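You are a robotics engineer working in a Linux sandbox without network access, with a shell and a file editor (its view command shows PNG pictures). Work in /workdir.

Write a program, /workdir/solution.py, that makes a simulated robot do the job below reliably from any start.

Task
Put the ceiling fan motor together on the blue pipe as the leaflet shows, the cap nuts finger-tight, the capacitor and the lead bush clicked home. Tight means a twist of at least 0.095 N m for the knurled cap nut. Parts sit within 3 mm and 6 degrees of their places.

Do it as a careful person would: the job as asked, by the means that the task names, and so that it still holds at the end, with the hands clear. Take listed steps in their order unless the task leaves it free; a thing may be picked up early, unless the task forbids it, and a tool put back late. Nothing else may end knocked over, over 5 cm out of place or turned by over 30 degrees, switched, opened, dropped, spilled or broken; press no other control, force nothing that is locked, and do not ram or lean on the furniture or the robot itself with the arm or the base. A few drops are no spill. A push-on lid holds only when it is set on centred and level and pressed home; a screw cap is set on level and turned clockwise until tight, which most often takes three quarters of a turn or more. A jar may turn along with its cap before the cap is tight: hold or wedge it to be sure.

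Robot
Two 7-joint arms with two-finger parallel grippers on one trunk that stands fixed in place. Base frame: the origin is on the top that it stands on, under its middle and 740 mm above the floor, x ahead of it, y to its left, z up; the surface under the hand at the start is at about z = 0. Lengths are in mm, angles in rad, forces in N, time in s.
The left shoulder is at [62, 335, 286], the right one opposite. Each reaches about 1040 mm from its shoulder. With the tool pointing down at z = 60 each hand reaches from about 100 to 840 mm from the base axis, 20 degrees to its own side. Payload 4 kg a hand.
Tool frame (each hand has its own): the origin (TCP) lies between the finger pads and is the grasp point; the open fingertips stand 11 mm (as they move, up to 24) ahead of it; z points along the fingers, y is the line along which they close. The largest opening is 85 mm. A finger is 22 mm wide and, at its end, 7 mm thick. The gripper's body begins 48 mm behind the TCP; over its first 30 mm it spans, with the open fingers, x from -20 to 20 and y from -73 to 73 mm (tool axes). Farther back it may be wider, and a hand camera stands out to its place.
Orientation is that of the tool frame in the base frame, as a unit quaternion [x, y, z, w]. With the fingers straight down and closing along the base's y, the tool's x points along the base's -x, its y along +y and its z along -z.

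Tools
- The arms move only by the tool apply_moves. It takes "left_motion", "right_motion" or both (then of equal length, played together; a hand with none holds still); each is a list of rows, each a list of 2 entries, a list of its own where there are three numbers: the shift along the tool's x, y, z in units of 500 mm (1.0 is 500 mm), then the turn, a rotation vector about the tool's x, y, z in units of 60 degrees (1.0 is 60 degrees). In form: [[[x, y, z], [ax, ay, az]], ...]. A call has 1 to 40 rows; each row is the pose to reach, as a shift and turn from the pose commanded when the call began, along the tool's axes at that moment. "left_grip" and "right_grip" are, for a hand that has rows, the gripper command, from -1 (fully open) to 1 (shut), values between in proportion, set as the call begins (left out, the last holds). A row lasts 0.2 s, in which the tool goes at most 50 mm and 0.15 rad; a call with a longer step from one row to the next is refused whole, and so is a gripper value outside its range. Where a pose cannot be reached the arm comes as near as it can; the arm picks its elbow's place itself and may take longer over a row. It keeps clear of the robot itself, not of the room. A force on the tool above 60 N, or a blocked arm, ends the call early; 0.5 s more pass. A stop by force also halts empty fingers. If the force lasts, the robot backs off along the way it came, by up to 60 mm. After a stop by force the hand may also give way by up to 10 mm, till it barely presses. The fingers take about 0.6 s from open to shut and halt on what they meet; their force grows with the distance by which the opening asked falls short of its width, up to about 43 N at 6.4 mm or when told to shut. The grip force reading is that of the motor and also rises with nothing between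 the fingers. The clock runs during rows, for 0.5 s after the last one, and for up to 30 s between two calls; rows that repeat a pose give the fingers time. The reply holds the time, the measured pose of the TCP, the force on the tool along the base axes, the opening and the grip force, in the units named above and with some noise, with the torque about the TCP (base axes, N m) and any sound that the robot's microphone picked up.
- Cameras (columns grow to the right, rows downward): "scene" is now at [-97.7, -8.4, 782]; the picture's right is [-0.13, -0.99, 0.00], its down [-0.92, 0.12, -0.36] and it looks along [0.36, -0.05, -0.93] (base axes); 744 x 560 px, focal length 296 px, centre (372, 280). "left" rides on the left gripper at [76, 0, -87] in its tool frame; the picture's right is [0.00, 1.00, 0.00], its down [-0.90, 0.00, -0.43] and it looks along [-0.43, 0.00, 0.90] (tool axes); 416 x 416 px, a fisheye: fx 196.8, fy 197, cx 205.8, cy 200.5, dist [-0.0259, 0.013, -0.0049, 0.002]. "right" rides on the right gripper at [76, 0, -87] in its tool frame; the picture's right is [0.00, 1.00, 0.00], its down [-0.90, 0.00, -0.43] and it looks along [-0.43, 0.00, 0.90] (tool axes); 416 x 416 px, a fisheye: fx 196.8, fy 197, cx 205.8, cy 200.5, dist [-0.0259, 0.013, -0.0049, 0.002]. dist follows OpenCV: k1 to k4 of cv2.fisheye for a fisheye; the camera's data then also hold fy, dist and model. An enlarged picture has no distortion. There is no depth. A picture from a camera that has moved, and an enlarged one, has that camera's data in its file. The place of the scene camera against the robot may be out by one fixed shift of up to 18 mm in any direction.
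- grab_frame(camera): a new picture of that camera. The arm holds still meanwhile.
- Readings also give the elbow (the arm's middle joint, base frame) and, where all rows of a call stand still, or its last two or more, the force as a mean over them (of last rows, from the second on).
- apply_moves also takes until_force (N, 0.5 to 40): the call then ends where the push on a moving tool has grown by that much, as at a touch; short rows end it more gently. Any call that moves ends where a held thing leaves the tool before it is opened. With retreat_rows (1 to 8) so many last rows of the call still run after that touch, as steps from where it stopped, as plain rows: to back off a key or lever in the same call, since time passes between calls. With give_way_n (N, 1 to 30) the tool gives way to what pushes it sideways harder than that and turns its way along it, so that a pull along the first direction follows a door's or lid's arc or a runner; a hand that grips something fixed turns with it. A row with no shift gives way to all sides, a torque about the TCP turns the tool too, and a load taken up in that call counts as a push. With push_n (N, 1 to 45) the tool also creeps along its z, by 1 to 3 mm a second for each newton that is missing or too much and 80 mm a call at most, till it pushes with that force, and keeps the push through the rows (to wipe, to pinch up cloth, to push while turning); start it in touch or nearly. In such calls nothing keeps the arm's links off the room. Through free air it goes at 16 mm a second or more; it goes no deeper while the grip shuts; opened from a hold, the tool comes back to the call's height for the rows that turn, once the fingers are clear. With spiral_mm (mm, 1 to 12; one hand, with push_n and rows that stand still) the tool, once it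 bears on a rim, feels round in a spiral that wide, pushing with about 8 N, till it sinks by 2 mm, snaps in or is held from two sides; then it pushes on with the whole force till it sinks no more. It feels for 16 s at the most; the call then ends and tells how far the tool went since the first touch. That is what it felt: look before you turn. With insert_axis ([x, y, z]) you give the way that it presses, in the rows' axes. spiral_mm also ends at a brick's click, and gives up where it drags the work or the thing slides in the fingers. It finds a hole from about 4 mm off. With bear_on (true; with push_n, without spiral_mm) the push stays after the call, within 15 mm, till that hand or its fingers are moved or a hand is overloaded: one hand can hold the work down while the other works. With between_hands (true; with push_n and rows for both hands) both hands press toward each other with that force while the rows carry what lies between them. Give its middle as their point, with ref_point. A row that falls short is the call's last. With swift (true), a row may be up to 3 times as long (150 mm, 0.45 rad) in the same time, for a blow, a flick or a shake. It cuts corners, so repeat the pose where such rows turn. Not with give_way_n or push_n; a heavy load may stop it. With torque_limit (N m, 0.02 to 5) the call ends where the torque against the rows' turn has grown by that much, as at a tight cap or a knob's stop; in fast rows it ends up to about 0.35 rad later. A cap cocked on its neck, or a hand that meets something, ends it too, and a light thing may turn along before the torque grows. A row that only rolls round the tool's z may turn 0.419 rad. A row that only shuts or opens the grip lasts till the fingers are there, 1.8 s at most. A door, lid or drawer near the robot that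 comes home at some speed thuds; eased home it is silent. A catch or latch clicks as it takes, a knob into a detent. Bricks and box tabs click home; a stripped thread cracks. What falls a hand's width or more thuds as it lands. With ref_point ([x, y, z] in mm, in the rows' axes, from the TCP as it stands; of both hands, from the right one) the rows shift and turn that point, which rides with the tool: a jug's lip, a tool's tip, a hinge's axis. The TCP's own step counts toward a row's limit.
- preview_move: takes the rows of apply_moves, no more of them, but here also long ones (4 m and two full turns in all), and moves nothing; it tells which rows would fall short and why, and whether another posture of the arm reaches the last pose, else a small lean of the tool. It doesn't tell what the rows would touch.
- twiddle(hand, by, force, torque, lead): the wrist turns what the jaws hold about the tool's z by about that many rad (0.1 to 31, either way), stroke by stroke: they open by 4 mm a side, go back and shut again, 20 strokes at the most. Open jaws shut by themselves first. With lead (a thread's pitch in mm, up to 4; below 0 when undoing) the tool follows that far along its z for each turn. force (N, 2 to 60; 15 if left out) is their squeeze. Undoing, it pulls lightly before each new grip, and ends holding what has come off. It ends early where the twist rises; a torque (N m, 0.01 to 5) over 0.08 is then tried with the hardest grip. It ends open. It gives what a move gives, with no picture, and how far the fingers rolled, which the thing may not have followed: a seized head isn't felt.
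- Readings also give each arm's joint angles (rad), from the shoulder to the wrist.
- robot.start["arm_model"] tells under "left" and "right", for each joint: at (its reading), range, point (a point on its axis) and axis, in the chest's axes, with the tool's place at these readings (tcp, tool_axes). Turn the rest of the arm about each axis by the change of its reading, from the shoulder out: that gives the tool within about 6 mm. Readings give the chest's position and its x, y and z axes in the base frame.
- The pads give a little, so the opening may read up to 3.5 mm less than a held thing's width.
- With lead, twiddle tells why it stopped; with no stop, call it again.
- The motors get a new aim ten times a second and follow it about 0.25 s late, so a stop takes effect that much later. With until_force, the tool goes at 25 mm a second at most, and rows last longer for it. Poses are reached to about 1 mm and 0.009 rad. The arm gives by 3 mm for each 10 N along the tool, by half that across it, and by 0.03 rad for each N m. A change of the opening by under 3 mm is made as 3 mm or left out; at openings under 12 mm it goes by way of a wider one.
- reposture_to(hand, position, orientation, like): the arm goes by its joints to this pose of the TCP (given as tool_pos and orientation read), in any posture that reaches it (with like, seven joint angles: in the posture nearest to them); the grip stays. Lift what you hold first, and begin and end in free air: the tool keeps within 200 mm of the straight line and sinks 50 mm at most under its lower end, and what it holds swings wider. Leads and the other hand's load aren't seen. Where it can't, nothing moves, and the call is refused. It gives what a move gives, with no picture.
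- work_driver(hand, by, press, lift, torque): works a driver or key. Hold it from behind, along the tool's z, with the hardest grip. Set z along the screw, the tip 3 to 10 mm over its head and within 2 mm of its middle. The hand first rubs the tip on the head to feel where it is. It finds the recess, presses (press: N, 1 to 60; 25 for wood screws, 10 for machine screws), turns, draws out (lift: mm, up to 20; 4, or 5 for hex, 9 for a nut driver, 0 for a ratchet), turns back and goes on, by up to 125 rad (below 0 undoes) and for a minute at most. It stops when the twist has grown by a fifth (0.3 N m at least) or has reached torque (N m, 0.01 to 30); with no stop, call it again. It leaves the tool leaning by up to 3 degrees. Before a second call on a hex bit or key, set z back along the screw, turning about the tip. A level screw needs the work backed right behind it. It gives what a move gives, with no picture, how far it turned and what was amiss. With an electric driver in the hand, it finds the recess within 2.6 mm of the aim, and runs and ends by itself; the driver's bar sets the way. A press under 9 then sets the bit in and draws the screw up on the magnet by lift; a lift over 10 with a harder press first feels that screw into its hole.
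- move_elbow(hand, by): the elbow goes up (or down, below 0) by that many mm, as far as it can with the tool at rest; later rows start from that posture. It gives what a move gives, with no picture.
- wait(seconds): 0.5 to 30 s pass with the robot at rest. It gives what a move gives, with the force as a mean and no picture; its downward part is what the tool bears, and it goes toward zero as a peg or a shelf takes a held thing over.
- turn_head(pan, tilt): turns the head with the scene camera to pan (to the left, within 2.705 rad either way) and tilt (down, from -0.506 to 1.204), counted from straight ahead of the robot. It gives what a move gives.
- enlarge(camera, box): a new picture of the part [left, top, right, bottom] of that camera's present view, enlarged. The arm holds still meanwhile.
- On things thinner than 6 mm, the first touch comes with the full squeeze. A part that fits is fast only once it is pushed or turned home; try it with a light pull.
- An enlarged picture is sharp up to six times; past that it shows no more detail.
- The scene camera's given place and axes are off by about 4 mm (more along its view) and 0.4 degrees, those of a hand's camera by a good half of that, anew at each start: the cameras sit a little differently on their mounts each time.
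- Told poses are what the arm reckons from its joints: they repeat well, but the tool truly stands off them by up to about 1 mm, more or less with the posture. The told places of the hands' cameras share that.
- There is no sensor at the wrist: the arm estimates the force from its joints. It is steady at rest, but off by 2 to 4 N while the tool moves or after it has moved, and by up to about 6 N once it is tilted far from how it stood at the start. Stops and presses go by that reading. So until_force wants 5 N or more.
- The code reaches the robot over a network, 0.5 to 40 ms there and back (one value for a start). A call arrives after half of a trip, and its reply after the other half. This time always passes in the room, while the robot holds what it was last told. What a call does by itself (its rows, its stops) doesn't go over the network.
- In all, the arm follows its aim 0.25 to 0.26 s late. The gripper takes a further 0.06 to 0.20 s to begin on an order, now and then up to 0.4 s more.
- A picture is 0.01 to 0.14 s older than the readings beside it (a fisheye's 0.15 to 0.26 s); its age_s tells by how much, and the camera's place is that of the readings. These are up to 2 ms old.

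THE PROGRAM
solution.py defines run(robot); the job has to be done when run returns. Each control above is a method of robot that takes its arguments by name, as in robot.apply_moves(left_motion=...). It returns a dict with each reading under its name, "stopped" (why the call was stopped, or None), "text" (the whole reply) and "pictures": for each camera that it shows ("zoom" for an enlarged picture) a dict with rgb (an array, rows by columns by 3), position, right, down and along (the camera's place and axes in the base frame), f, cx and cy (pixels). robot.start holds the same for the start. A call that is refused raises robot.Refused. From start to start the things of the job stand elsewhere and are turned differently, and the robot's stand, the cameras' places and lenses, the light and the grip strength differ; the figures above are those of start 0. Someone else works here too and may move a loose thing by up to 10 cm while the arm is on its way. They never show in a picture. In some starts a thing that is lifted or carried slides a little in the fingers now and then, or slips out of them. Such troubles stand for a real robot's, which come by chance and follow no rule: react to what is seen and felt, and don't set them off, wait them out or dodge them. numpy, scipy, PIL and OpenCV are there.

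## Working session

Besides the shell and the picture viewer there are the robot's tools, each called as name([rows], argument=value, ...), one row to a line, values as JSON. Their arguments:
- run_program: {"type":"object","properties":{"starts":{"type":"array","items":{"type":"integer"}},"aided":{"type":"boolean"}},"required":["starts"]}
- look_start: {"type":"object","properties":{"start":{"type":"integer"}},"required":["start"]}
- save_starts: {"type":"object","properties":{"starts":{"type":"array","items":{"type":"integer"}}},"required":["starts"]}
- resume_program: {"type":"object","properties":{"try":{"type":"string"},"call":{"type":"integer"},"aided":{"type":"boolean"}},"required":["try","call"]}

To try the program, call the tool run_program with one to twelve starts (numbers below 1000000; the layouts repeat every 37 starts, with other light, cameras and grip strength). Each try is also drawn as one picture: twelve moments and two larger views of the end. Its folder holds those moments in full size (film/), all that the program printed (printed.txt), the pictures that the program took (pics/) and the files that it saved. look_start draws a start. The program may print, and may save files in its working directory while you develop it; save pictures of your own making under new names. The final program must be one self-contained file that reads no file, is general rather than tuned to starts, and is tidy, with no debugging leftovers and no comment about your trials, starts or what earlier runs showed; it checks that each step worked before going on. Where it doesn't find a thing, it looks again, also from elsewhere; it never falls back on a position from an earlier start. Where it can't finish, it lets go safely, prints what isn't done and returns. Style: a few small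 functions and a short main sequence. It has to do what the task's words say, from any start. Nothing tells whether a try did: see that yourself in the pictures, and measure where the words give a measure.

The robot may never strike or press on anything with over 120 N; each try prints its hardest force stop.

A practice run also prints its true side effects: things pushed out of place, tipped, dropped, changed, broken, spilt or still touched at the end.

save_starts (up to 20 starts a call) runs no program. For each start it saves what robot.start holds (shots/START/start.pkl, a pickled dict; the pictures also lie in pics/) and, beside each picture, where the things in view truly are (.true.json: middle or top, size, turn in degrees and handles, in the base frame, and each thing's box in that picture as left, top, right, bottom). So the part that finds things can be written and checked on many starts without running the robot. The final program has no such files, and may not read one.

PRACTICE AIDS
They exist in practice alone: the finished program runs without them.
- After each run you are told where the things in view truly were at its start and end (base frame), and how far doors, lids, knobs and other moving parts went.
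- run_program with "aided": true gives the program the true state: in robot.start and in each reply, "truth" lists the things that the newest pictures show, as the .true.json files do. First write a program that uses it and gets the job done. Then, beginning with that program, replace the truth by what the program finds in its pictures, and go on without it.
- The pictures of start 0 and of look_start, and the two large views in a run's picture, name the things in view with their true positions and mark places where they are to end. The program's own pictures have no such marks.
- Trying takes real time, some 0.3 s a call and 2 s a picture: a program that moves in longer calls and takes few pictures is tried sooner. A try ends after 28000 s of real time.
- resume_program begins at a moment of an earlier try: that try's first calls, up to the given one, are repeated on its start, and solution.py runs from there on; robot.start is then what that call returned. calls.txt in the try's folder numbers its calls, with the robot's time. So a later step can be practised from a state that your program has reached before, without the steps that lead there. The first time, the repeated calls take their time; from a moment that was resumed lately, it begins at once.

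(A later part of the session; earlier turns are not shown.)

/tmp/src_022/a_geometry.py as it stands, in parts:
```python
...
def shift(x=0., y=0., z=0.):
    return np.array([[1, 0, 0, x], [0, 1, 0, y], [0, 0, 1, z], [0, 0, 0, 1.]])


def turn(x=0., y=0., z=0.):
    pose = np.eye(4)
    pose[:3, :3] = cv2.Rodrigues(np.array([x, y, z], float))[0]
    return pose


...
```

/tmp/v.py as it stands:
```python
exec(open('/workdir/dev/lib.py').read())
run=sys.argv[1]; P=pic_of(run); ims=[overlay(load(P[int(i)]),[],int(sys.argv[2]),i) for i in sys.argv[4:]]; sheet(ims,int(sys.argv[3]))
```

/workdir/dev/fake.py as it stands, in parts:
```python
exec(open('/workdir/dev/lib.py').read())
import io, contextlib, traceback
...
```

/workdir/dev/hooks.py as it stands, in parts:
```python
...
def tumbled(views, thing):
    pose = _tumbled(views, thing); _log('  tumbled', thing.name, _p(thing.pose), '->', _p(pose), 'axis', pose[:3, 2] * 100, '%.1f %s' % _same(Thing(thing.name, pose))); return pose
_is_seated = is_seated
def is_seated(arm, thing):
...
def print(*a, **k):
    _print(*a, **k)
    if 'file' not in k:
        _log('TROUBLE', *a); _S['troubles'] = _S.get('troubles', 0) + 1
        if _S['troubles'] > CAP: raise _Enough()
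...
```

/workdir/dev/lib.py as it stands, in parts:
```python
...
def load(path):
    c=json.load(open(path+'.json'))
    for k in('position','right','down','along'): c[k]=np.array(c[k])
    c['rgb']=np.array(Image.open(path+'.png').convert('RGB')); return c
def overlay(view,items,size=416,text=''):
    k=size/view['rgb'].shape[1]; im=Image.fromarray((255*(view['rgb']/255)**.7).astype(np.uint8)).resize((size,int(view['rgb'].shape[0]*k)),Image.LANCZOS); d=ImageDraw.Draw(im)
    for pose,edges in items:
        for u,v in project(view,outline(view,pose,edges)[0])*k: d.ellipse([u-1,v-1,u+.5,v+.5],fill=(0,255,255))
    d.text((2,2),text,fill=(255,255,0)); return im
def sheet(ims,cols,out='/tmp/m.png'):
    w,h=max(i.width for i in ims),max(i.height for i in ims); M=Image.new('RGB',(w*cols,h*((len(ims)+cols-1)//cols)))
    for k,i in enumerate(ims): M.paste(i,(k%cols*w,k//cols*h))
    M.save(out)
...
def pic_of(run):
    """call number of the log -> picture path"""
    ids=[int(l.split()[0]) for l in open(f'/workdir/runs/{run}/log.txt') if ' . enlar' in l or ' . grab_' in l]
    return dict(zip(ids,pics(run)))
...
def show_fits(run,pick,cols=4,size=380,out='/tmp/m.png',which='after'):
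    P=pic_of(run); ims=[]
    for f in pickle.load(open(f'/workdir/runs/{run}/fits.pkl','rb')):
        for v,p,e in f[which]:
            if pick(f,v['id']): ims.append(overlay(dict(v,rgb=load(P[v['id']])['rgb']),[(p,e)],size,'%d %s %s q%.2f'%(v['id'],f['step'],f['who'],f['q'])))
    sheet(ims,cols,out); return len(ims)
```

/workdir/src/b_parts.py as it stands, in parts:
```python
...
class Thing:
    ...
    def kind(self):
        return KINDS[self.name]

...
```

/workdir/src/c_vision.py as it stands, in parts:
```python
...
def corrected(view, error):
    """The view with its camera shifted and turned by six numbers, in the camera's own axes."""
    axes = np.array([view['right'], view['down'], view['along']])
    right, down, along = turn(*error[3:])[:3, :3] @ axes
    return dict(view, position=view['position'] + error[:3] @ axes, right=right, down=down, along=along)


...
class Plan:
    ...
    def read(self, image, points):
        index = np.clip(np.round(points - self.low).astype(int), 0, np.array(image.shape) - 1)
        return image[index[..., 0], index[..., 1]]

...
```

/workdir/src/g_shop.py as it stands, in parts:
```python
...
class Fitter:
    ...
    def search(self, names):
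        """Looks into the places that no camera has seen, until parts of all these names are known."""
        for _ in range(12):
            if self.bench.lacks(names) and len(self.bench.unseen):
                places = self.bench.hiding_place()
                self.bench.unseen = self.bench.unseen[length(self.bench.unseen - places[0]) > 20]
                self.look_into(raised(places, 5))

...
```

```bash
cd /workdir; for s in 3 11 18 19; do echo "== $s"; grep -E "INJECTED|tumbled|DISAGREES|TROUBLE" runs/023_start$s/log.txt | cut -c1-230; done
```

```text
== 3
  94    209 INJECTED stator
  95    211 TROUBLE stator: it slipped out
 175    354 INJECTED blue bearing
 176    356 TROUBLE blue bearing: it slipped out
 196    402   tumbled blue bearing [236.5 74.0 0.0 | tilt 0.0 yaw 0.0] -> [236.1 74.0 0.0 | tilt 0.0 yaw -5.1] axis [  0.   0. 100.] 1.1 TRUE [237.0, 74.0, 6.0] foot 0.0 tilt 0
 231    452 TROUBLE cover: it slipped out
 251    495   tumbled cover [445.3 195.6 0.0 | tilt 0.0 yaw 0.0] -> [445.6 195.4 0.0 | tilt 0.0 yaw -7.1] axis [  0.   0. 100.] 1.5 TRUE [447.0, 195.0, 12.0] foot 0.0 tilt 0
 263    514 INJECTED cover
 263    514 TROUBLE cover: the held thing left the tool
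 283    570   tumbled cover [449.3 193.7 0.0 | tilt 0.0 yaw 0.0] -> [450.4 193.3 0.0 | tilt 0.0 yaw -0.9] axis [  0.   0. 100.] 0.6 TRUE [451.0, 193.0, 12.0] foot 0.0 tilt 0
 420    766 INJECTED nut
 420    766 TROUBLE nut: the held thing left the tool
 440    808   tumbled nut [453.9 338.5 0.0 | tilt 0.0 yaw 0.0] -> [454.1 339.7 0.0 | tilt 0.0 yaw 3.7] axis [  0.   0. 100.] 2.0 TRUE [456.0, 340.0, 8.0] foot 0.0 tilt 0
 472    858   tumbled nut [271.3 -30.9 0.0 | tilt 0.0 yaw 0.0] -> [272.1 -30.1 0.0 | tilt 0.0 yaw -0.4] axis [  0.   0. 100.] 1.4 TRUE [273.0, -31.0, 8.0] foot 0.0 tilt 0
 483    877 INJECTED nut
 484    879 TROUBLE nut: it slipped out
 504    924   tumbled nut [288.3 105.2 0.0 | tilt 0.0 yaw 0.0] -> [287.8 104.3 0.0 | tilt 0.0 yaw -1.2] axis [  0.   0. 100.] 1.3 TRUE [289.0, 104.0, 8.0] foot 0.0 tilt 0
 534    985   tumbled nut [280.7 -38.6 0.0 | tilt 0.0 yaw 0.0] -> [280.8 -37.9 0.0 | tilt 0.0 yaw -1.2] axis [  0.   0. 100.] 1.3 TRUE [282.0, -38.0, 8.0] foot 0.0 tilt 0
 565   1047   tumbled nut [131.6 274.0 0.0 | tilt 0.0 yaw 0.0] -> [131.6 274.6 0.0 | tilt 0.0 yaw 0.3] axis [  0.   0. 100.] 0.7 TRUE [132.0, 275.0, 8.0] foot 0.0 tilt 0
 576   1061 INJECTED nut
 577   1063 TROUBLE nut: it slipped out
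 597   1113   tumbled nut [140.3 256.3 0.0 | tilt 0.0 yaw 0.0] -> [141.3 257.5 0.0 | tilt 0.0 yaw -18.7] axis [  0.   0. 100.] 1.8 TRUE [143.0, 257.0, 8.0] foot 0.0 tilt 0
 622   1165   tumbled nut [450.8 148.7 0.0 | tilt 0.0 yaw 0.0] -> [450.6 149.9 0.0 | tilt 0.0 yaw 33.9] axis [  0.   0. 100.] 0.7 TRUE [451.0, 150.0, 8.0] foot 0.0 tilt 0
 660   1225 INJECTED clip
 661   1227 TROUBLE clip: it slipped out over its place
 678   1258 TROUBLE clip: it is not to be seen in its place
 822   1794 TROUBLE Stopped, since no clip was found where it can be taken. Not fitted: clip, capacitor, bush
== 11
 173    325 INJECTED cover
 173    325 TROUBLE cover: the held thing left the tool
 193    366   tumbled cover [451.8 239.7 0.0 | tilt 0.0 yaw 0.0] -> [452.8 238.7 0.0 | tilt 0.0 yaw 4.5] axis [  0.   0. 100.] 0.3 TRUE [453.0, 239.0, 12.0] foot 0.0 tilt 0
 229    424 INJECTED washer
 229    424 TROUBLE washer: the held thing left the tool
 249    477   tumbled washer [311.5 243.0 15.0 | tilt 0.0 yaw 78.5] -> [311.1 243.4 14.9 | tilt 0.0 yaw 95.6] axis [  0.   0. 100.] 0.9 TRUE [311.0, 244.0, 17.0] foot 15.0 tilt 0
 280    526   tumbled washer [303.0 203.6 15.0 | tilt 0.0 yaw 79.1] -> [302.6 204.3 14.1 | tilt 27.6 yaw 21.2] axis [ 40.4 -22.5  88.7] 2.1 TRUE [304.0, 205.0, 17.0] foot 15.0 tilt 0
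 285    542   tumbled washer [295.2 164.7 15.0 | tilt 0.0 yaw 79.1] -> [295.6 164.6 14.5 | tilt 0.0 yaw 99.4] axis [  0.   0. 100.] 1.2 TRUE [296.0, 165.0, 17.0] foot 15.0 tilt 0
 314    591   tumbled washer [300.7 206.0 8.0 | tilt 0.0 yaw 5.4] -> [299.5 205.5 11.9 | tilt 36.8 yaw -75.6] axis [59.9  1.9 80.1] 1.6 TRUE [301.0, 207.0, 13.0] foot 6.0 tilt 40
 321    630   tumbled washer [213.5 169.2 0.0 | tilt 0.0 yaw 0.0] -> [213.7 170.0 0.0 | tilt 0.0 yaw 15.4] axis [  0.   0. 100.] 1.1 TRUE [214.0, 171.0, 2.0] foot 0.0 tilt 180
 351    670   tumbled washer [300.9 206.7 8.0 | tilt 0.0 yaw 5.7] -> [299.5 205.4 11.5 | tilt 36.3 yaw -32.4] axis [57.6 13.6 80.6] 1.5 TRUE [301.0, 207.0, 13.0] foot 6.0 tilt 40
 363    699 TROUBLE washer: the fingers met something
 371    714   tumbled washer [300.1 209.3 8.0 | tilt 0.0 yaw 5.7] -> [299.3 206.8 11.4 | tilt 36.5 yaw -104.0] axis [59.   7.2 80.4] 1.0 TRUE [300.0, 206.0, 13.0] foot 6.0 tilt 39
 380    728 TROUBLE washer: the fingers met something
 388    758   tumbled washer [298.5 202.8 8.0 | tilt 0.0 yaw 5.9] -> [299.4 206.4 11.5 | tilt 61.7 yaw 39.9] axis [81.8 32.6 47.4] 1.3 TRUE [300.0, 206.0, 13.0] foot 6.0 tilt 38
 397    772 TROUBLE washer: the fingers met something
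 407    810   tumbled washer [299.0 200.8 8.0 | tilt 0.0 yaw 6.2] -> [296.9 203.7 12.5 | tilt 31.9 yaw -175.9] axis [52.8  3.1 84.9] 1.5 TRUE [298.0, 205.0, 13.0] foot 6.0 tilt 35
 421    840 TROUBLE washer: the fingers did not get it
 429    866   tumbled washer [301.5 207.8 8.0 | tilt 0.0 yaw 6.1] -> [296.5 207.5 8.6 | tilt 0.0 yaw 106.6] axis [  0.   0. 100.] 0.7 TRUE [297.0, 207.0, 10.0] foot 8.0 tilt 0
 441    891 TROUBLE washer: the fingers met something
 460    938   tumbled washer [298.3 201.7 8.0 | tilt 0.0 yaw 6.6] -> [295.8 206.8 6.8 | tilt 0.0 yaw -23.6] axis [  0.   0. 100.] 2.1 TRUE [297.0, 207.0, 10.0] foot 8.0 tilt 0
 469    952 TROUBLE washer: the fingers met something
 477    973   tumbled washer [299.7 204.2 8.0 | tilt 0.0 yaw 6.5] -> [295.8 206.8 7.3 | tilt 28.5 yaw -33.9] axis [ 37.1 -30.   87.9] 1.7 TRUE [297.0, 207.0, 10.0] foot 8.0 tilt 0
 489   1001 TROUBLE washer: the fingers met something
 499   1026   tumbled washer [298.6 201.9 8.0 | tilt 0.0 yaw 6.6] -> [296.6 206.5 6.8 | tilt 0.0 yaw -72.6] axis [  0.   0. 100.] 1.8 TRUE [297.0, 207.0, 10.0] foot 8.0 tilt 0
 508   1042 TROUBLE washer: the fingers met something
 516   1061   tumbled washer [299.8 204.5 8.0 | tilt 0.0 yaw 6.6] -> [296.4 206.7 6.0 | tilt 0.0 yaw -148.2] axis [  0.   0. 100.] 2.5 TRUE [297.0, 207.0, 10.0] foot 8.0 tilt 0
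 525   1078 TROUBLE washer: the fingers met something
 536   1101   tumbled washer [296.5 212.1 8.0 | tilt 0.0 yaw 6.7] -> [296.8 206.6 6.9 | tilt 28.2 yaw 27.6] axis [-3.5 47.1 88.1] 1.8 TRUE [297.0, 207.0, 10.0] foot 8.0 tilt 0
 545   1128   tumbled washer [298.5 211.9 8.0 | tilt 0.0 yaw 6.8] -> [295.8 206.6 5.8 | tilt 30.6 yaw 171.9] axis [25.4 44.  86.1] 3.0 TRUE [297.0, 207.0, 10.0] foot 8.0 tilt 0
 551   1136 TROUBLE washer: it is not there as expected
 560   1159   tumbled washer [301.1 207.8 8.0 | tilt 0.0 yaw 6.9] -> [296.0 207.9 8.2 | tilt 26.8 yaw -0.2] axis [36.9 25.9 89.3] 1.4 TRUE [297.0, 207.0, 10.0] foot 8.0 tilt 0
 570   1183 TROUBLE washer: the fingers met something
 578   1213   tumbled washer [301.1 207.9 8.0 | tilt 0.0 yaw 6.5] -> [296.4 207.7 8.2 | tilt 28.5 yaw 110.2] axis [47.6  4.6 87.8] 0.9 TRUE [297.0, 207.0, 10.0] foot 8.0 tilt 0
 590   1230 TROUBLE washer: the fingers did not get it
 598   1253   tumbled washer [292.5 210.4 8.0 | tilt 0.0 yaw 10.0] -> [290.2 206.2 6.4 | tilt 0.0 yaw 27.0] axis [  0.   0. 100.] 2.1 TRUE [290.0, 206.0, 10.0] foot 8.0 tilt 0
 609   1281 TROUBLE washer: the fingers met something
 617   1301   tumbled washer [292.9 202.9 8.0 | tilt 0.0 yaw 10.2] -> [290.3 204.9 8.8 | tilt 0.0 yaw -11.9] axis [  0.   0. 100.] 1.2 TRUE [290.0, 206.0, 10.0] foot 8.0 tilt 0
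 626   1315 TROUBLE washer: the fingers met something
 645   1366   tumbled washer [290.6 205.6 8.0 | tilt 0.0 yaw 10.5] -> [289.9 205.1 9.1 | tilt 0.0 yaw 7.9] axis [  0.   0. 100.] 1.1 TRUE [290.0, 206.0, 10.0] foot 8.0 tilt 0
 708   1464 TROUBLE nut: stopped (right hand): the held thing left the tool; the commanded pose is now the measured one
 729   1517   tumbled nut [181.6 224.4 0.0 | tilt 0.0 yaw 0.0] -> [181.4 225.6 0.0 | tilt 0.0 yaw 53.1] axis [  0.   0. 100.] 0.7 TRUE [181.0, 226.0, 8.0] foot 0.0 tilt 0
 760   1569   tumbled nut [131.2 235.5 0.0 | tilt 0.0 yaw 0.0] -> [131.0 236.6 0.0 | tilt 0.0 yaw -20.1] axis [  0.   0. 100.] 0.6 TRUE [131.0, 237.0, 8.0] foot 0.0 tilt 0
 784   1611   tumbled nut [228.1 -0.8 0.0 | tilt 0.0 yaw 0.0] -> [228.1 -0.4 0.0 | tilt 0.0 yaw 1.4] axis [  0.   0. 100.] 1.8 TRUE [229.0, 1.0, 8.0] foot 0.0 tilt 0
 814   1663   tumbled nut [301.9 46.8 0.0 | tilt 0.0 yaw 0.0] -> [302.1 46.6 0.0 | tilt 0.0 yaw 2.8] axis [  0.   0. 100.] 1.8 TRUE [303.0, 47.0, 6.0] foot -3.0 tilt 90
 838   1699   tumbled nut [224.7 28.2 0.0 | tilt 0.0 yaw 0.0] -> [223.9 28.0 0.0 | tilt 0.0 yaw 12.1] axis [  0.   0. 100.] 1.9 TRUE [225.0, 28.0, 6.0] foot -3.0 tilt 90
 849   1714 TROUBLE nut: the fingers did not get it
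 859   1744   tumbled nut [225.5 29.5 0.0 | tilt 0.0 yaw 0.0] -> [227.5 36.1 6.0 | tilt 89.9 yaw -15.9] axis [-27.3 -96.2  -0.1] 0.5 TRUE [225.0, 29.0, 6.0] foot -3.0 tilt 90
 883   1792   tumbled nut [477.1 150.4 0.0 | tilt 0.0 yaw 0.0] -> [477.2 151.0 0.0 | tilt 0.0 yaw -14.5] axis [  0.   0. 100.] 1.4 TRUE [478.0, 150.0, 8.0] foot 0.0 tilt 0
 921   1875 INJECTED clip
 922   1876 TROUBLE clip: it slipped out over its place
 939   1925 TROUBLE clip: it is not to be seen in its place
 948   1982   tumbled clip [409.0 -41.2 93.9 | tilt 0.0 yaw -105.0] -> [402.6 -38.4 94.9 | tilt 0.0 yaw -97.8] axis [  0.   0. 100.] 2.5 TRUE [402.0, -56.0, 102.0] foot 87.0 tilt 11
 983   2035 INJECTED capacitor
 984   2036 TROUBLE capacitor: it slipped out
1030   2133 TROUBLE capacitor: the arm finds no way there
1076   2211 TROUBLE bush: stopped (right hand): the held thing left the tool; the commanded pose is now the measured one
1095   2252   tumbled bush [130.0 -99.5 0.0 | tilt 0.0 yaw 0.0] -> [136.9 -102.9 9.6 | tilt 75.3 yaw -102.7] axis [-90.8  33.2 -25.4] 1.2 TRUE [130.0, -100.0, 7.0] foot 0.0 tilt 180
1114   2305   tumbled bush [130.7 -99.5 0.0 | tilt 0.0 yaw 0.0] -> [130.3 -99.8 0.0 | tilt 0.0 yaw 34.4] axis [  0.   0. 100.] 0.4 TRUE [130.0, -100.0, 7.0] foot 0.0 tilt 180
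1127   2327 INJECTED bush
1127   2327 TROUBLE bush: the held thing left the tool
1147   2368   tumbled bush [335.2 296.0 0.0 | tilt 0.0 yaw 0.0] -> [328.9 289.9 8.9 | tilt 87.6 yaw -52.4] axis [74.4 66.7 -4.1] 1.2 TRUE [335.0, 294.0, 9.0] foot -4.0 tilt 90
1173   2417   tumbled bush [328.6 -249.3 0.0 | tilt 0.0 yaw 0.0] -> [327.8 -250.5 0.0 | tilt 0.0 yaw -32.5] axis [  0.   0. 100.] 0.5 TRUE [328.0, -251.0, 7.0] foot 0.0 tilt 0
== 18
 213    416 INJECTED washer
 214    417 TROUBLE washer: it slipped out over its place
 218    421   seated washer True 17.0 TRUE [439.0, 58.0, 91.0] foot 86.0 tilt 156 DISAGREES
 225    437   tumbled washer [235.2 316.2 15.0 | tilt 0.0 yaw 78.7] -> [235.1 316.2 13.0 | tilt 0.0 yaw 72.8] axis [  0.   0. 100.] 2.5 TRUE [235.0, 316.0, 17.0] foot 15.0 tilt 0
 254    496   tumbled washer [243.0 355.2 15.0 | tilt 0.0 yaw 78.8] -> [243.1 355.4 15.2 | tilt 0.0 yaw 52.8] axis [  0.   0. 100.] 1.3 TRUE [242.0, 356.0, 17.0] foot 15.0 tilt 0
 259    508   tumbled washer [251.0 394.2 15.0 | tilt 0.0 yaw 78.8] -> [250.5 394.5 15.0 | tilt 0.0 yaw -18.8] axis [  0.   0. 100.] 0.8 TRUE [250.0, 395.0, 17.0] foot 15.0 tilt 0
 271    534 TROUBLE washer: the fingers met something
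 279    542   tumbled washer [242.2 355.1 15.0 | tilt 0.0 yaw 79.1] -> [241.7 355.4 13.7 | tilt 0.0 yaw 111.2] axis [  0.   0. 100.] 1.9 TRUE [242.0, 356.0, 17.0] foot 15.0 tilt 0
 284    548   tumbled washer [250.0 394.5 15.0 | tilt 0.0 yaw 79.1] -> [249.5 395.1 15.4 | tilt 0.0 yaw 77.7] axis [  0.   0. 100.] 0.6 TRUE [250.0, 395.0, 17.0] foot 15.0 tilt 0
 318    606   tumbled washer [243.0 355.2 15.0 | tilt 0.0 yaw 78.8] -> [242.6 356.4 13.9 | tilt 26.3 yaw 141.1] axis [ 14.8 -41.7  89.7] 1.9 TRUE [242.0, 356.0, 17.0] foot 15.0 tilt 0
 327    622 TROUBLE washer: the fingers met something
 337    642   tumbled washer [242.0 362.7 15.0 | tilt 0.0 yaw 78.9] -> [241.2 362.8 16.0 | tilt 0.0 yaw 57.9] axis [  0.   0. 100.] 1.0 TRUE [242.0, 363.0, 17.0] foot 15.0 tilt 0
 348    658 INJECTED washer
 349    660 TROUBLE washer: it slipped out
 369    704   tumbled washer [316.2 396.8 0.0 | tilt 0.0 yaw 0.0] -> [316.1 396.6 0.0 | tilt 0.0 yaw -27.9] axis [  0.   0. 100.] 0.6 TRUE [316.0, 397.0, 2.0] foot 0.0 tilt 180
 406    762 INJECTED nut
 406    762 TROUBLE nut: the held thing left the tool
 441    873   tumbled nut [264.0 43.4 0.0 | tilt 0.0 yaw 0.0] -> [263.7 43.8 0.0 | tilt 0.0 yaw -18.7] axis [  0.   0. 100.] 0.6 TRUE [264.0, 44.0, 8.0] foot 0.0 tilt 0
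 476    945   tumbled nut [210.7 90.5 0.0 | tilt 0.0 yaw 0.0] -> [210.3 91.1 0.0 | tilt 0.0 yaw 32.1] axis [  0.   0. 100.] 0.6 TRUE [210.0, 91.0, 8.0] foot 0.0 tilt 0
 506    990   tumbled nut [202.0 217.4 0.0 | tilt 0.0 yaw 0.0] -> [202.4 218.1 0.0 | tilt 0.0 yaw -5.6] axis [  0.   0. 100.] 0.6 TRUE [202.0, 218.0, 8.0] foot 0.0 tilt 0
 519   1014 INJECTED nut
 519   1014 TROUBLE nut: the held thing left the tool
 539   1055   tumbled nut [348.5 435.8 0.0 | tilt 0.0 yaw 0.0] -> [349.3 436.3 0.0 | tilt 0.0 yaw 37.6] axis [  0.   0. 100.] 1.1 TRUE [350.0, 437.0, 8.0] foot 0.0 tilt 0
 569   1104   tumbled nut [303.8 30.1 0.0 | tilt 0.0 yaw 0.0] -> [303.3 30.1 0.0 | tilt 0.0 yaw 16.1] axis [  0.   0. 100.] 0.8 TRUE [304.0, 30.0, 8.0] foot 0.0 tilt 0
 581   1122 INJECTED nut
 581   1122 TROUBLE nut: the held thing left the tool
 601   1167   tumbled nut [285.9 19.1 0.0 | tilt 0.0 yaw 0.0] -> [286.5 19.5 0.0 | tilt 0.0 yaw -22.3] axis [  0.   0. 100.] 0.8 TRUE [286.0, 20.0, 8.0] foot 0.0 tilt 0
 639   1238 INJECTED clip
 640   1240 TROUBLE clip: it slipped out over its place
 657   1276 TROUBLE clip: it is not to be seen in its place
 666   1338   tumbled clip [22.7 217.1 0.0 | tilt 0.0 yaw -63.8] -> [22.5 218.3 0.0 | tilt 0.0 yaw -63.3] axis [  0.   0. 100.] 0.3 TRUE [31.0, 201.0, 8.0] foot 0.0 tilt 0
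 747   1476 INJECTED bush
 748   1477 TROUBLE bush: it slipped out
 770   1544   tumbled bush [518.8 99.9 0.0 | tilt 0.0 yaw 0.0] -> [518.0 101.4 0.0 | tilt 0.0 yaw -10.3] axis [  0.   0. 100.] 0.4 TRUE [518.0, 101.0, 7.0] foot 0.0 tilt 0
== 19
  79    184 INJECTED black bearing
  80    186 TROUBLE black bearing: it slipped out over its place
  97    218 TROUBLE black bearing: it is not to be seen in its place
 105    250   tumbled black bearing [368.2 21.2 44.0 | tilt 0.0 yaw 0.0] -> [366.9 20.6 46.6 | tilt 0.0 yaw 11.8] axis [  0.   0. 100.] 1.1 TRUE [366.0, 21.0, 52.0] foot 43.0 tilt 14
 167    345 INJECTED spacer
 168    346 TROUBLE spacer: it slipped out
 188    384   tumbled spacer [527.2 -281.9 0.0 | tilt 0.0 yaw 0.0] -> [524.5 -280.0 0.0 | tilt 0.0 yaw -145.3] axis [  0.   0. 100.] 1.2 TRUE [525.0, -279.0, 5.0] foot 0.0 tilt 0
 386    662   seated nut True 4.8 TRUE [436.0, -61.0, 104.0] foot 96.0 tilt 11 DISAGREES
 400    682 INJECTED nut
 401    684 TROUBLE nut: it slipped out
 420    742   tumbled nut [329.1 270.3 0.0 | tilt 0.0 yaw 0.0] -> [328.9 271.4 0.0 | tilt 0.0 yaw -11.7] axis [  0.   0. 100.] 1.2 TRUE [328.0, 272.0, 8.0] foot 0.0 tilt 0
 453    810   tumbled nut [315.0 336.1 0.0 | tilt 0.0 yaw 0.0] -> [315.4 337.4 0.0 | tilt 0.0 yaw 13.0] axis [  0.   0. 100.] 0.8 TRUE [315.0, 337.0, 8.0] foot 0.0 tilt 0
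 465    828 INJECTED nut
 465    828 TROUBLE nut: the held thing left the tool
 485    878   tumbled nut [333.4 336.7 0.0 | tilt 0.0 yaw 0.0] -> [333.4 337.3 0.0 | tilt 0.0 yaw -45.2] axis [  0.   0. 100.] 1.6 TRUE [332.0, 338.0, 8.0] foot 0.0 tilt 0
 515    928   tumbled nut [303.0 368.2 0.0 | tilt 0.0 yaw 0.0] -> [302.7 369.6 0.0 | tilt 0.0 yaw -33.9] axis [  0.   0. 100.] 1.8 TRUE [302.0, 368.0, 8.0] foot 0.0 tilt 0
 539    966   tumbled nut [404.0 145.0 0.0 | tilt 0.0 yaw 0.0] -> [404.1 145.7 0.0 | tilt 0.0 yaw -16.2] axis [  0.   0. 100.] 1.4 TRUE [403.0, 145.0, 8.0] foot 0.0 tilt 0
 552    989 INJECTED nut
 552    989 TROUBLE nut: the held thing left the tool
 573   1050   tumbled nut [420.9 52.8 86.5 | tilt 0.0 yaw 0.0] -> [416.0 55.1 89.2 | tilt 60.1 yaw -94.9] axis [ 81.3 -30.2  49.8] 1.2 TRUE [421.0, 53.0, 93.0] foot 84.0 tilt 90
 597   1103   tumbled nut [400.2 148.9 0.0 | tilt 0.0 yaw 0.0] -> [400.0 149.5 0.0 | tilt 0.0 yaw -52.3] axis [  0.   0. 100.] 0.7 TRUE [400.0, 150.0, 8.0] foot 0.0 tilt 0
 635   1165 INJECTED clip
 636   1167 TROUBLE clip: it slipped out over its place
 653   1199 TROUBLE clip: it is not to be seen in its place
 766   1648 TROUBLE Stopped, since no clip was found where it can be taken. Not fitted: clip, capacitor, bush
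```

```bash
cd /workdir && /tmp/L 023_start18 205 222; cat > /tmp/ws.py <<'E'
exec(open('/workdir/dev/lib.py').read())
ims=[]
for run in sorted(glob.glob('/workdir/runs/02[23]_*')):
    run=os.path.basename(run); P=pic_of(run); seen={}
    for f in pickle.load(open(f'/workdir/runs/{run}/fits.pkl','rb')):
        if f['who']=='is_seated' and f['step']==sys.argv[1]:
            v,p,e=f['after'][0]
            if v['id'] not in seen or f['q']>seen[v['id']][0]: seen[v['id']]=(f['q'],v,p,e)
    for i,(q,v,p,e) in seen.items(): ims.append((q,overlay(dict(v,rgb=load(P[i])['rgb']),[(p,e)] if len(sys.argv)>2 else [],190,'%s %d q%.2f'%(run[2:].replace('_start',':'),i,q))))
ims.sort(key=lambda a:a[0]); print([round(float(q),2) for q,_ in ims]); sheet([i for _,i in ims[:32]],8)
E
python3 /tmp/ws.py washer
```

```text
205 fit locate q 0.93 x -0.48 -0.33 0.003 [227.1 276.7 15.0 | tilt 0.0 yaw 78.7] TRUTH fibre washer [227.0, 277.0, 17.0] foot 15.0 tilt 0 yaw -101.0
206 . apply r  [226.7 276.5  87.2] F [-0.7  0.5 -1.8] gap 25.7  
207 . apply r {'until_force': 8} [227.1 277.2  36.1] F [-1.5 -1.1 -0.6] gap 25.7  
208 . apply r {'right_grip': 1.0} [227.2 277.3  36.4] F [-1.6 -1.2 -0.4] gap 14.3  
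209 . apply r  [227.2 277.1  96.8] F [-3.5  1.5 -2.3] gap 14.3  
210 . apply r  [226.7 276.8 213.8] F [-0.5 -2.5 -0.1] gap 14.3  
210 put right washer [  0.7   0.7   0.  438.5]
211 . repos r  [423.1  56.8 213.9] F [-2.6  3.2 -1. ] gap 14.3  
212 . apply r {'right_grip': 0.08} [470.5  58.6 243.8] F [-2.1  0.  -1.6] gap 39.1  
213 . apply r {'right_grip': 1.0} [470.5  58.7 243.7] F [-2.  -0.1 -1.5] gap 0.0  
213 INJECTED washer
214 . wait  
214 TROUBLE washer: it slipped out over its place
214 confirm right washer 
215 fit is_seated q 0.12 x 0.96 0.16 -0.69 [439.4 41.4 85.9 | tilt 0.0 yaw -45.1] TRUTH fibre washer [439.0, 58.0, 91.0] foot 86.0 tilt 156 yaw -15.0
215 fit is_seated q 0.11 x -0.40 0.16 0.33 [440.1 41.4 86.9 | tilt 0.0 yaw -45.1] TRUTH fibre washer [439.0, 58.0, 91.0] foot 86.0 tilt 156 yaw -15.0
215 fit is_seated q 0.12 x 0.90 -1.66 -1.06 [439.4 41.6 85.5 | tilt 0.0 yaw -45.1] TRUTH fibre washer [439.0, 58.0, 91.0] foot 86.0 tilt 156 yaw -15.0
215 fit is_seated q 0.00 x 0.00 0.00 0.00 [436.5 41.3 86.6 | tilt 0.0 yaw -45.1] TRUTH fibre washer [439.0, 58.0, 91.0] foot 86.0 tilt 156 yaw -15.0
215 fit is_seated q 0.05 x 0.53 -1.01 -0.58 [439.0 38.2 86.0 | tilt 0.0 yaw -45.1] TRUTH fibre washer [439.0, 58.0, 91.0] foot 86.0 tilt 156 yaw -15.0
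215 seated washer False 17.0 TRUE [439.0, 58.0, 91.0] foot 86.0 tilt 156 
216 . repos r  [366.   41.7 215.2] F [-0.6  0.6  0.4] gap 0.0  
217 . apply r {'right_grip': -1.0} [365.6  41.7 214.9] F [-0.9  0.3  0.4] gap 84.9  
218 fit is_seated q 0.41 x 0.70 0.27 0.14 [439.2 41.5 86.7 | tilt 0.0 yaw -45.1] TRUTH fibre washer [439.0, 58.0, 91.0] foot 86.0 tilt 156 yaw -15.0
218 seated washer True 17.0 TRUE [439.0, 58.0, 91.0] foot 86.0 tilt 156 DISAGREES
218 handle washer
218 look_into [243.1 355.5  21. ] 
219 . repos r  [243.  273.7 214.4] F [-0.8 -0.9 -0.3] gap 84.9  
222 . repos r  [266.4 298.  214.5] F [-0.5  0.4 -1.1] gap 84.9  
[0.07, 0.12, 0.12, 0.12, 0.24, 0.26, 0.29, 0.31, 0.32, 0.41, 0.59, 0.6, 0.6, 0.62, 0.63, 0.64, 0.65, 0.65, 0.66, 0.66, 0.66, 0.67, 0.67, 0.67, 0.68, 0.68, 0.68, 0.69, 0.69, 0.69, 0.7, 0.7, 0.7, 0.71, 0.71, 0.72, 0.72, 0.72, 0.72, 0.73, 0.74, 0.75, 0.75, 0.75, 0.76, 0.76, 0.77, 0.77, 0.78, 0.78, 0.78, 0.79, 0.8]
```

View /tmp/m.png

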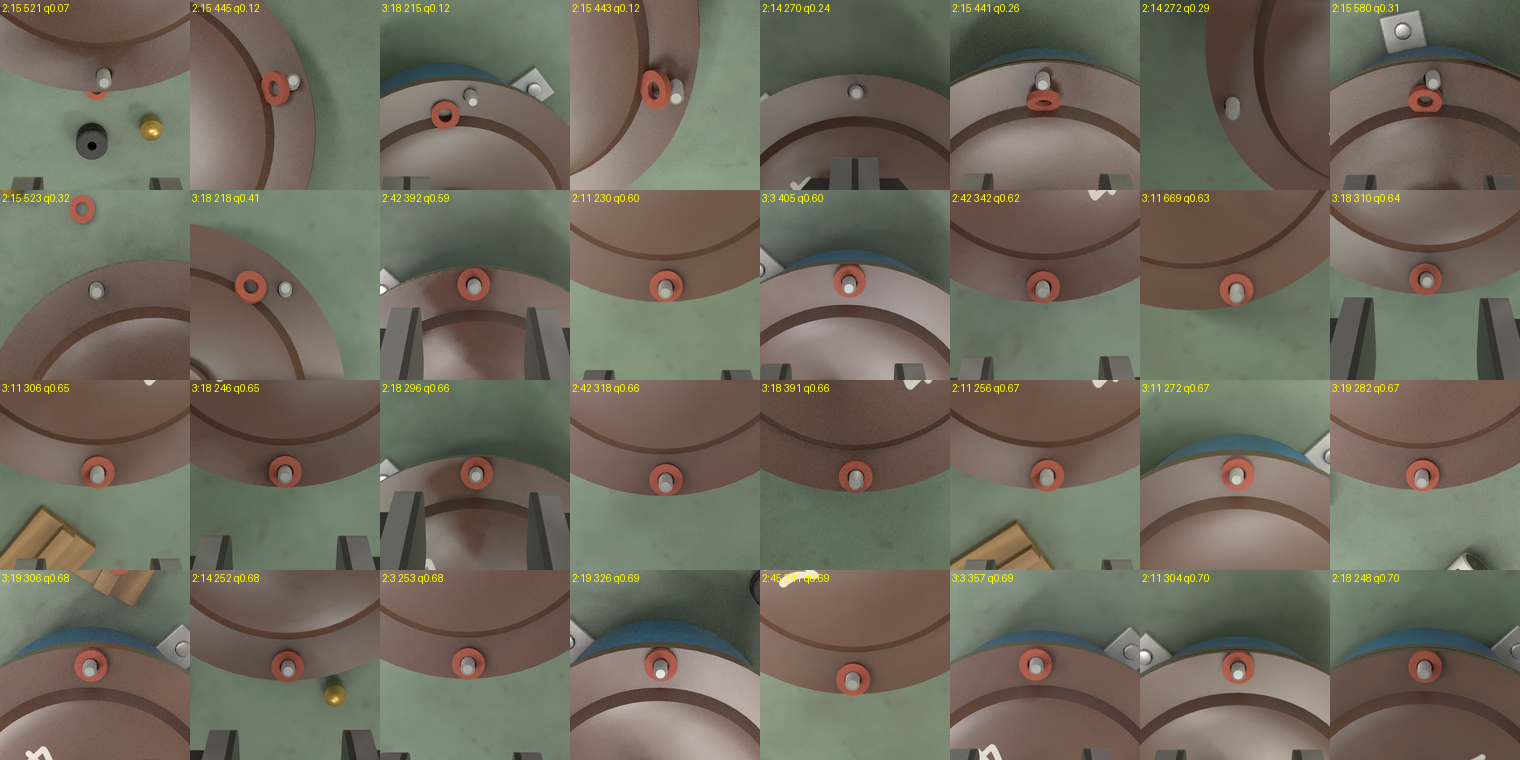

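```bash
cd /workdir && cat > /tmp/wq.py <<'E'
exec(open('/workdir/dev/lib.py').read())
from collections import defaultdict
D=defaultdict(list)
for run in sorted(glob.glob('/workdir/runs/02[0-9]_*')):
    run=os.path.basename(run); seen={}
    for f in pickle.load(open(f'/workdir/runs/{run}/fits.pkl','rb')):
        if f['who']==sys.argv[1]:
            v,p,e=f['after'][0]
            if v['id'] not in seen or f['q']>seen[v['id']][0]: seen[v['id']]=(f['q'],f['step'])
    for i,(q,s) in seen.items(): D[s].append((q,run[1:].replace('_start',':')+'/%d'%i))
for s,l in D.items():
    l.sort(); print(s,len(l),' '.join('%.2f'%q+('(%s)'%n if q<.56 else '') for q,n in l[:16]),'.. median %.2f'%l[len(l)//2][0])
E
python3 /tmp/wq.py is_seated; echo; python3 /tmp/wq.py locate; python3 /tmp/v.py 023_start3 380 4 $(grep -E ' \. enlar' runs/023_start3/log.txt | awk '$1>660 && $1<700 {print $1}' | head -12); ls runs/023_start3/film
```

```text
00_0s.png
01_59s.png
02_141s.png
03_224s.png
04_361s.png
05_513s.png
06_760s.png
07_891s.png
08_1076s.png
09_1289s.png
10_1594s.png
11_1808s.pngTraceback (most recent call last):
  File "/tmp/wq.py", line 6, in <module>
    for f in pickle.load(open(f'/workdir/runs/{run}/fits.pkl','rb')):
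                         ~~~~^^^^^^^^^^^^^^^^^^^^^^^^^^^^^^^^^^^^^^
FileNotFoundError: [Errno 2] No such file or directory: '/workdir/runs/021_start3/fits.pkl'
Traceback (most recent call last):
  File "/tmp/wq.py", line 6, in <module>
    for f in pickle.load(open(f'/workdir/runs/{run}/fits.pkl','rb')):
                         ~~~~^^^^^^^^^^^^^^^^^^^^^^^^^^^^^^^^^^^^^^
FileNotFoundError: [Errno 2] No such file or directory: '/workdir/runs/021_start3/fits.pkl'
```

View /tmp/m.png

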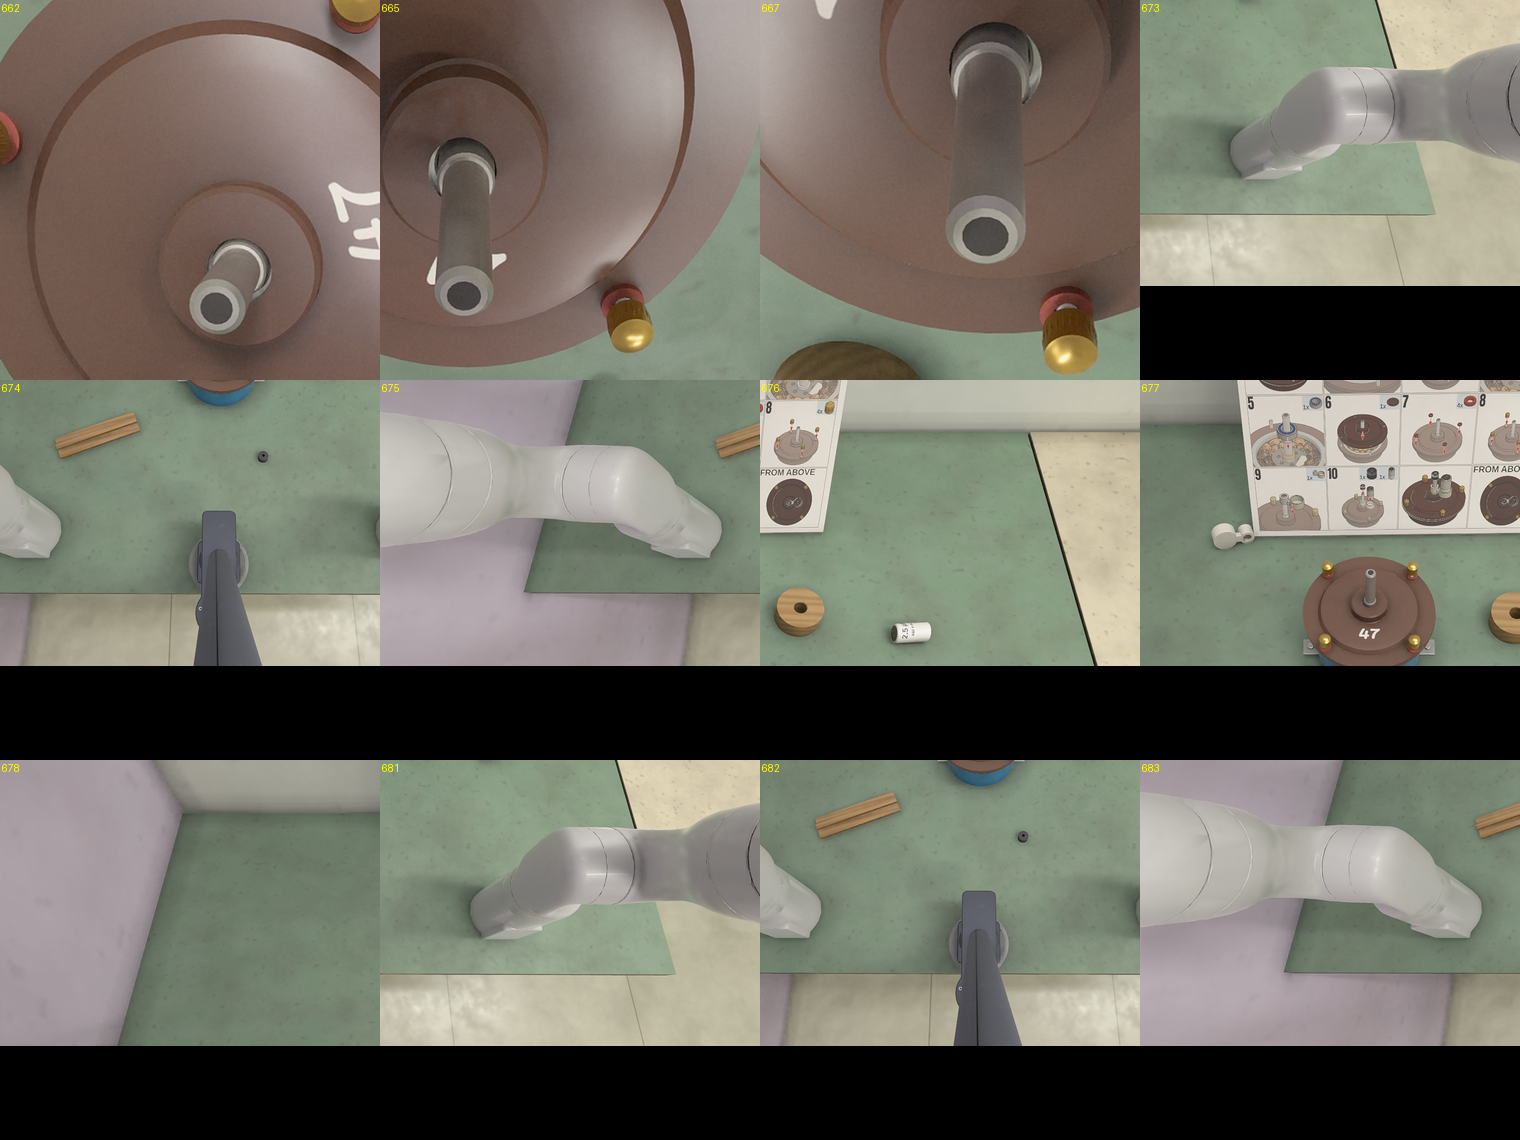

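```bash
cd /workdir && sed -i "s#02\[0-9\]_\*#02[023]_*#" /tmp/wq.py && python3 /tmp/wq.py is_seated; echo; python3 /tmp/wq.py locate; cat > dev/cases.py <<'E'
import re
def cases(runs):
    out=[]
    for run in runs:
        P=pic_of(run); st=pickle.load(open(f'/workdir/runs/{run}/states.pkl','rb')); err=dict(zip(('left','right'),(a[0] for a in st[0]['arms']))); ids=[]
        for l in open(f'/workdir/runs/{run}/log.txt'):
            if ' . enlar' in l: ids.append((int(l.split()[0]),re.search(r"'camera': '(\w+)'",l)[1]))
            m=re.search(r'tumbled (.*?) \[(\S+) (\S+) (\S+) \| tilt \S+ yaw (\S+)\].*TRUE \[(.*?)\] foot (\S+) tilt (\S+)',l)
            if m: out.append(dict(run=run,ids=ids[-3:],P=P,err=err,thing=Thing(m[1],shift(*map(float,m.group(2,3,4)))@turn(z=np.radians(float(m[5])))),centre=np.array(eval(m[6])),tilt=float(m[8])))
    return out
def views_of(c): return [corrected(load(c['P'][i]),c['err'][s]) for i,s in c['ids']]
E
cat > /tmp/c1.py <<'E'
exec(open('/workdir/dev/lib.py').read()); exec(open('/workdir/dev/cases.py').read())
C=cases(['023_start11','023_start19']); ims=[]
for c in C:
    if c['ids'][-1][0] in (280,314,477,814,838,859,1095,1147,573,948):
        V=views_of(c); p=tumbled(V,c['thing']); print(c['ids'],[v['position'].round() for v in V])
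        ims+=[overlay(v,[(p,c['thing'].kind.edges)],250,'%d t%d'%(i,c['tilt'])) for v,(i,_) in zip(V,c['ids'])]
sheet(ims,6)
E
python3 /tmp/c1.py
```

```text
black bearing 27 0.14(23:19/81) 0.17(23:19/86) 0.18(22:15/226) 0.19(23:19/84) 0.20(22:15/224) 0.22(22:15/222) 1.00 1.00 1.00 1.00 1.00 1.00 1.00 1.00 1.00 1.00 .. median 1.00
stator 24 0.08(20:11/113) 0.09(20:11/111) 0.59 0.69 0.71 0.71 0.72 0.73 0.78 0.79 0.81 0.82 0.82 0.84 0.87 0.87 .. median 0.82
spacer 22 0.14(22:15/346) 0.15(22:15/342) 0.18(22:15/344) 0.52(20:10/235) 0.53(20:3/131) 0.54(23:19/209) 0.55(22:19/141) 0.57 0.57 0.58 0.58 0.59 0.60 0.61 0.62 0.62 .. median 0.59
blue bearing 20 0.79 0.80 0.81 0.81 0.81 0.81 0.81 0.81 0.81 0.82 0.82 0.82 0.82 0.82 0.82 0.82 .. median 0.82
cover 19 0.34(22:45/315) 0.35(22:15/409) 0.38(22:11/206) 0.39(22:42/292) 0.40(23:18/194) 0.40(23:19/258) 0.41(20:10/295) 0.41(20:12/267) 0.41(22:18/197) 0.47(20:6/182) 0.48(22:3/226) 0.48(22:19/190) 0.53(20:5/370) 0.54(20:3/195) 0.54(20:7/180) 0.58 .. median 0.47
washer 80 0.07(22:15/521) 0.12(22:15/445) 0.12(23:18/215) 0.12(22:15/443) 0.24(22:14/270) 0.26(22:15/441) 0.29(22:14/272) 0.31(22:15/580) 0.32(22:15/523) 0.41(23:18/218) 0.49(20:5/471) 0.57 0.59 0.60 0.60 0.61 .. median 0.69
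nut 70 0.08(22:15/609) 0.13(22:15/607) 0.17(22:15/611) 0.45(23:19/386) 0.47(22:14/349) 0.55(22:45/446) 0.55(23:11/694) 0.57 0.57 0.58 0.58 0.58 0.58 0.58 0.58 0.58 .. median 0.75
clip 26 0.08(23:18/646) 0.10(23:18/644) 0.11(23:3/667) 0.12(23:18/641) 0.14(23:19/642) 0.16(23:3/665) 0.16(23:11/928) 0.16(23:3/662) 0.17(23:11/926) 0.18(23:11/923) 0.18(23:19/640) 0.22(23:19/637) 0.43(20:12/528) 0.43(20:1/563) 0.44(22:45/640) 0.47(20:6/440) .. median 0.43
capacitor 15 0.28(22:45/697) 0.87 0.93 1.00 1.00 1.00 1.00 1.00 1.00 1.00 1.00 1.00 1.00 1.00 1.00 .. median 1.00
bush 14 0.77 0.79 0.83 0.85 0.86 0.90 0.99 1.00 1.00 1.00 1.00 1.00 1.00 1.00 .. median 1.00
housing 9 0.79 0.81 0.84 0.87 0.89 0.91 0.91 0.92 0.93 .. median 0.89

black bearing 30 1.00 1.00 1.00 1.00 1.00 1.00 1.00 1.00 1.00 1.00 1.00 1.00 1.00 1.00 1.00 1.00 .. median 1.00
stator 28 0.03(22:19/259) 0.18(22:15/249) 0.23(22:11/90) 0.53(20:1/86) 0.86 0.87 0.87 0.87 0.87 0.87 0.87 0.87 0.87 0.87 0.88 0.88 .. median 0.88
spacer 23 0.70 0.72 0.75 0.77 0.80 0.80 0.89 0.91 0.92 0.94 0.95 0.95 0.95 0.96 0.96 0.97 .. median 0.95
blue bearing 22 1.00 1.00 1.00 1.00 1.00 1.00 1.00 1.00 1.00 1.00 1.00 1.00 1.00 1.00 1.00 1.00 .. median 1.00
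cover 30 0.06(22:41/321) 0.07(22:41/195) 0.09(22:41/271) 0.10(22:41/219) 0.38(23:18/178) 0.42(22:18/181) 0.43(20:5/354) 0.43(22:42/276) 0.47(20:10/279) 0.47(22:45/299) 0.47(20:12/251) 0.47(22:15/393) 0.50(20:7/164) 0.52(20:6/166) 0.53(23:3/256) 0.59 .. median 0.59
washer 99 0.11(20:3/398) 0.12(20:3/341) 0.12(20:3/454) 0.30(23:11/550) 0.35(23:11/485) 0.39(23:11/566) 0.42(23:18/323) 0.43(23:11/583) 0.54(23:11/393) 0.64 0.68 0.74 0.77 0.77 0.81 0.82 .. median 0.91
nut 106 0.27(20:5/600) 0.32(23:11/819) 0.33(20:5/714) 0.35(23:11/843) 0.37(20:5/695) 0.48(23:19/578) 0.50(20:5/681) 0.57 0.62 0.62 0.65 0.65 0.67 0.67 0.72 0.78 .. median 0.92
clip 21 0.41(23:11/953) 0.73 0.73 0.75 0.76 0.76 0.76 0.77 0.77 0.77 0.77 0.78 0.78 0.81 0.81 0.81 .. median 0.77
capacitor 30 0.58 0.58 0.60 0.72 0.72 0.73 0.98 1.00 1.00 1.00 1.00 1.00 1.00 1.00 1.00 1.00 .. median 1.00
bush 19 0.57 0.74 0.96 0.97 0.97 0.98 0.98 0.98 0.98 0.98 0.99 0.99 1.00 1.00 1.00 1.00 .. median 0.98
housing 14 0.71 0.77 0.79 0.80 0.83 0.84 0.84 0.86 0.87 0.87 0.87 0.87 0.88 0.91 .. median 0.86
[(276, 'right'), (278, 'right'), (280, 'right')] [array([338., 226., 302.]), array([422., 137., 270.]), array([304.,  68., 271.])]
[(310, 'right'), (312, 'right'), (314, 'right')] [array([343., 206., 301.]), array([372.,  85., 270.]), array([180., 135., 271.])]
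[(473, 'right'), (475, 'right'), (477, 'right')] [array([418., 137., 270.]), array([301.,  64., 270.]), array([200.,  35., 330.])]
[(810, 'right'), (812, 'right'), (814, 'right')] [array([303.,   5., 301.]), array([370., 167., 271.]), array([232., 167., 271.])]
[(834, 'right'), (836, 'right'), (838, 'right')] [array([206.,  60., 302.]), array([104.,  98., 270.]), array([106., -42., 270.])]
[(855, 'left'), (857, 'left'), (859, 'left')] [array([ 228., -109.,  271.]), array([421.,  27., 330.]), array([107., -41., 272.])]
[(944, 'right'), (946, 'right'), (948, 'right')] [array([494., -40., 270.]), array([ 476., -159.,  329.]), array([496., -40., 271.])]
[(1091, 'left'), (1093, 'left'), (1095, 'left')] [array([ 131., -142.,  302.]), array([ 252., -167.,  271.]), array([249., -28., 271.])]
[(1143, 'left'), (1145, 'left'), (1147, 'left')] [array([356., 259., 302.]), array([457., 228., 271.]), array([455., 368., 271.])]
[(568, 'right'), (571, 'right'), (573, 'right')] [array([493., -69., 331.]), array([279.,  53., 331.]), array([514.,  52., 273.])]
```

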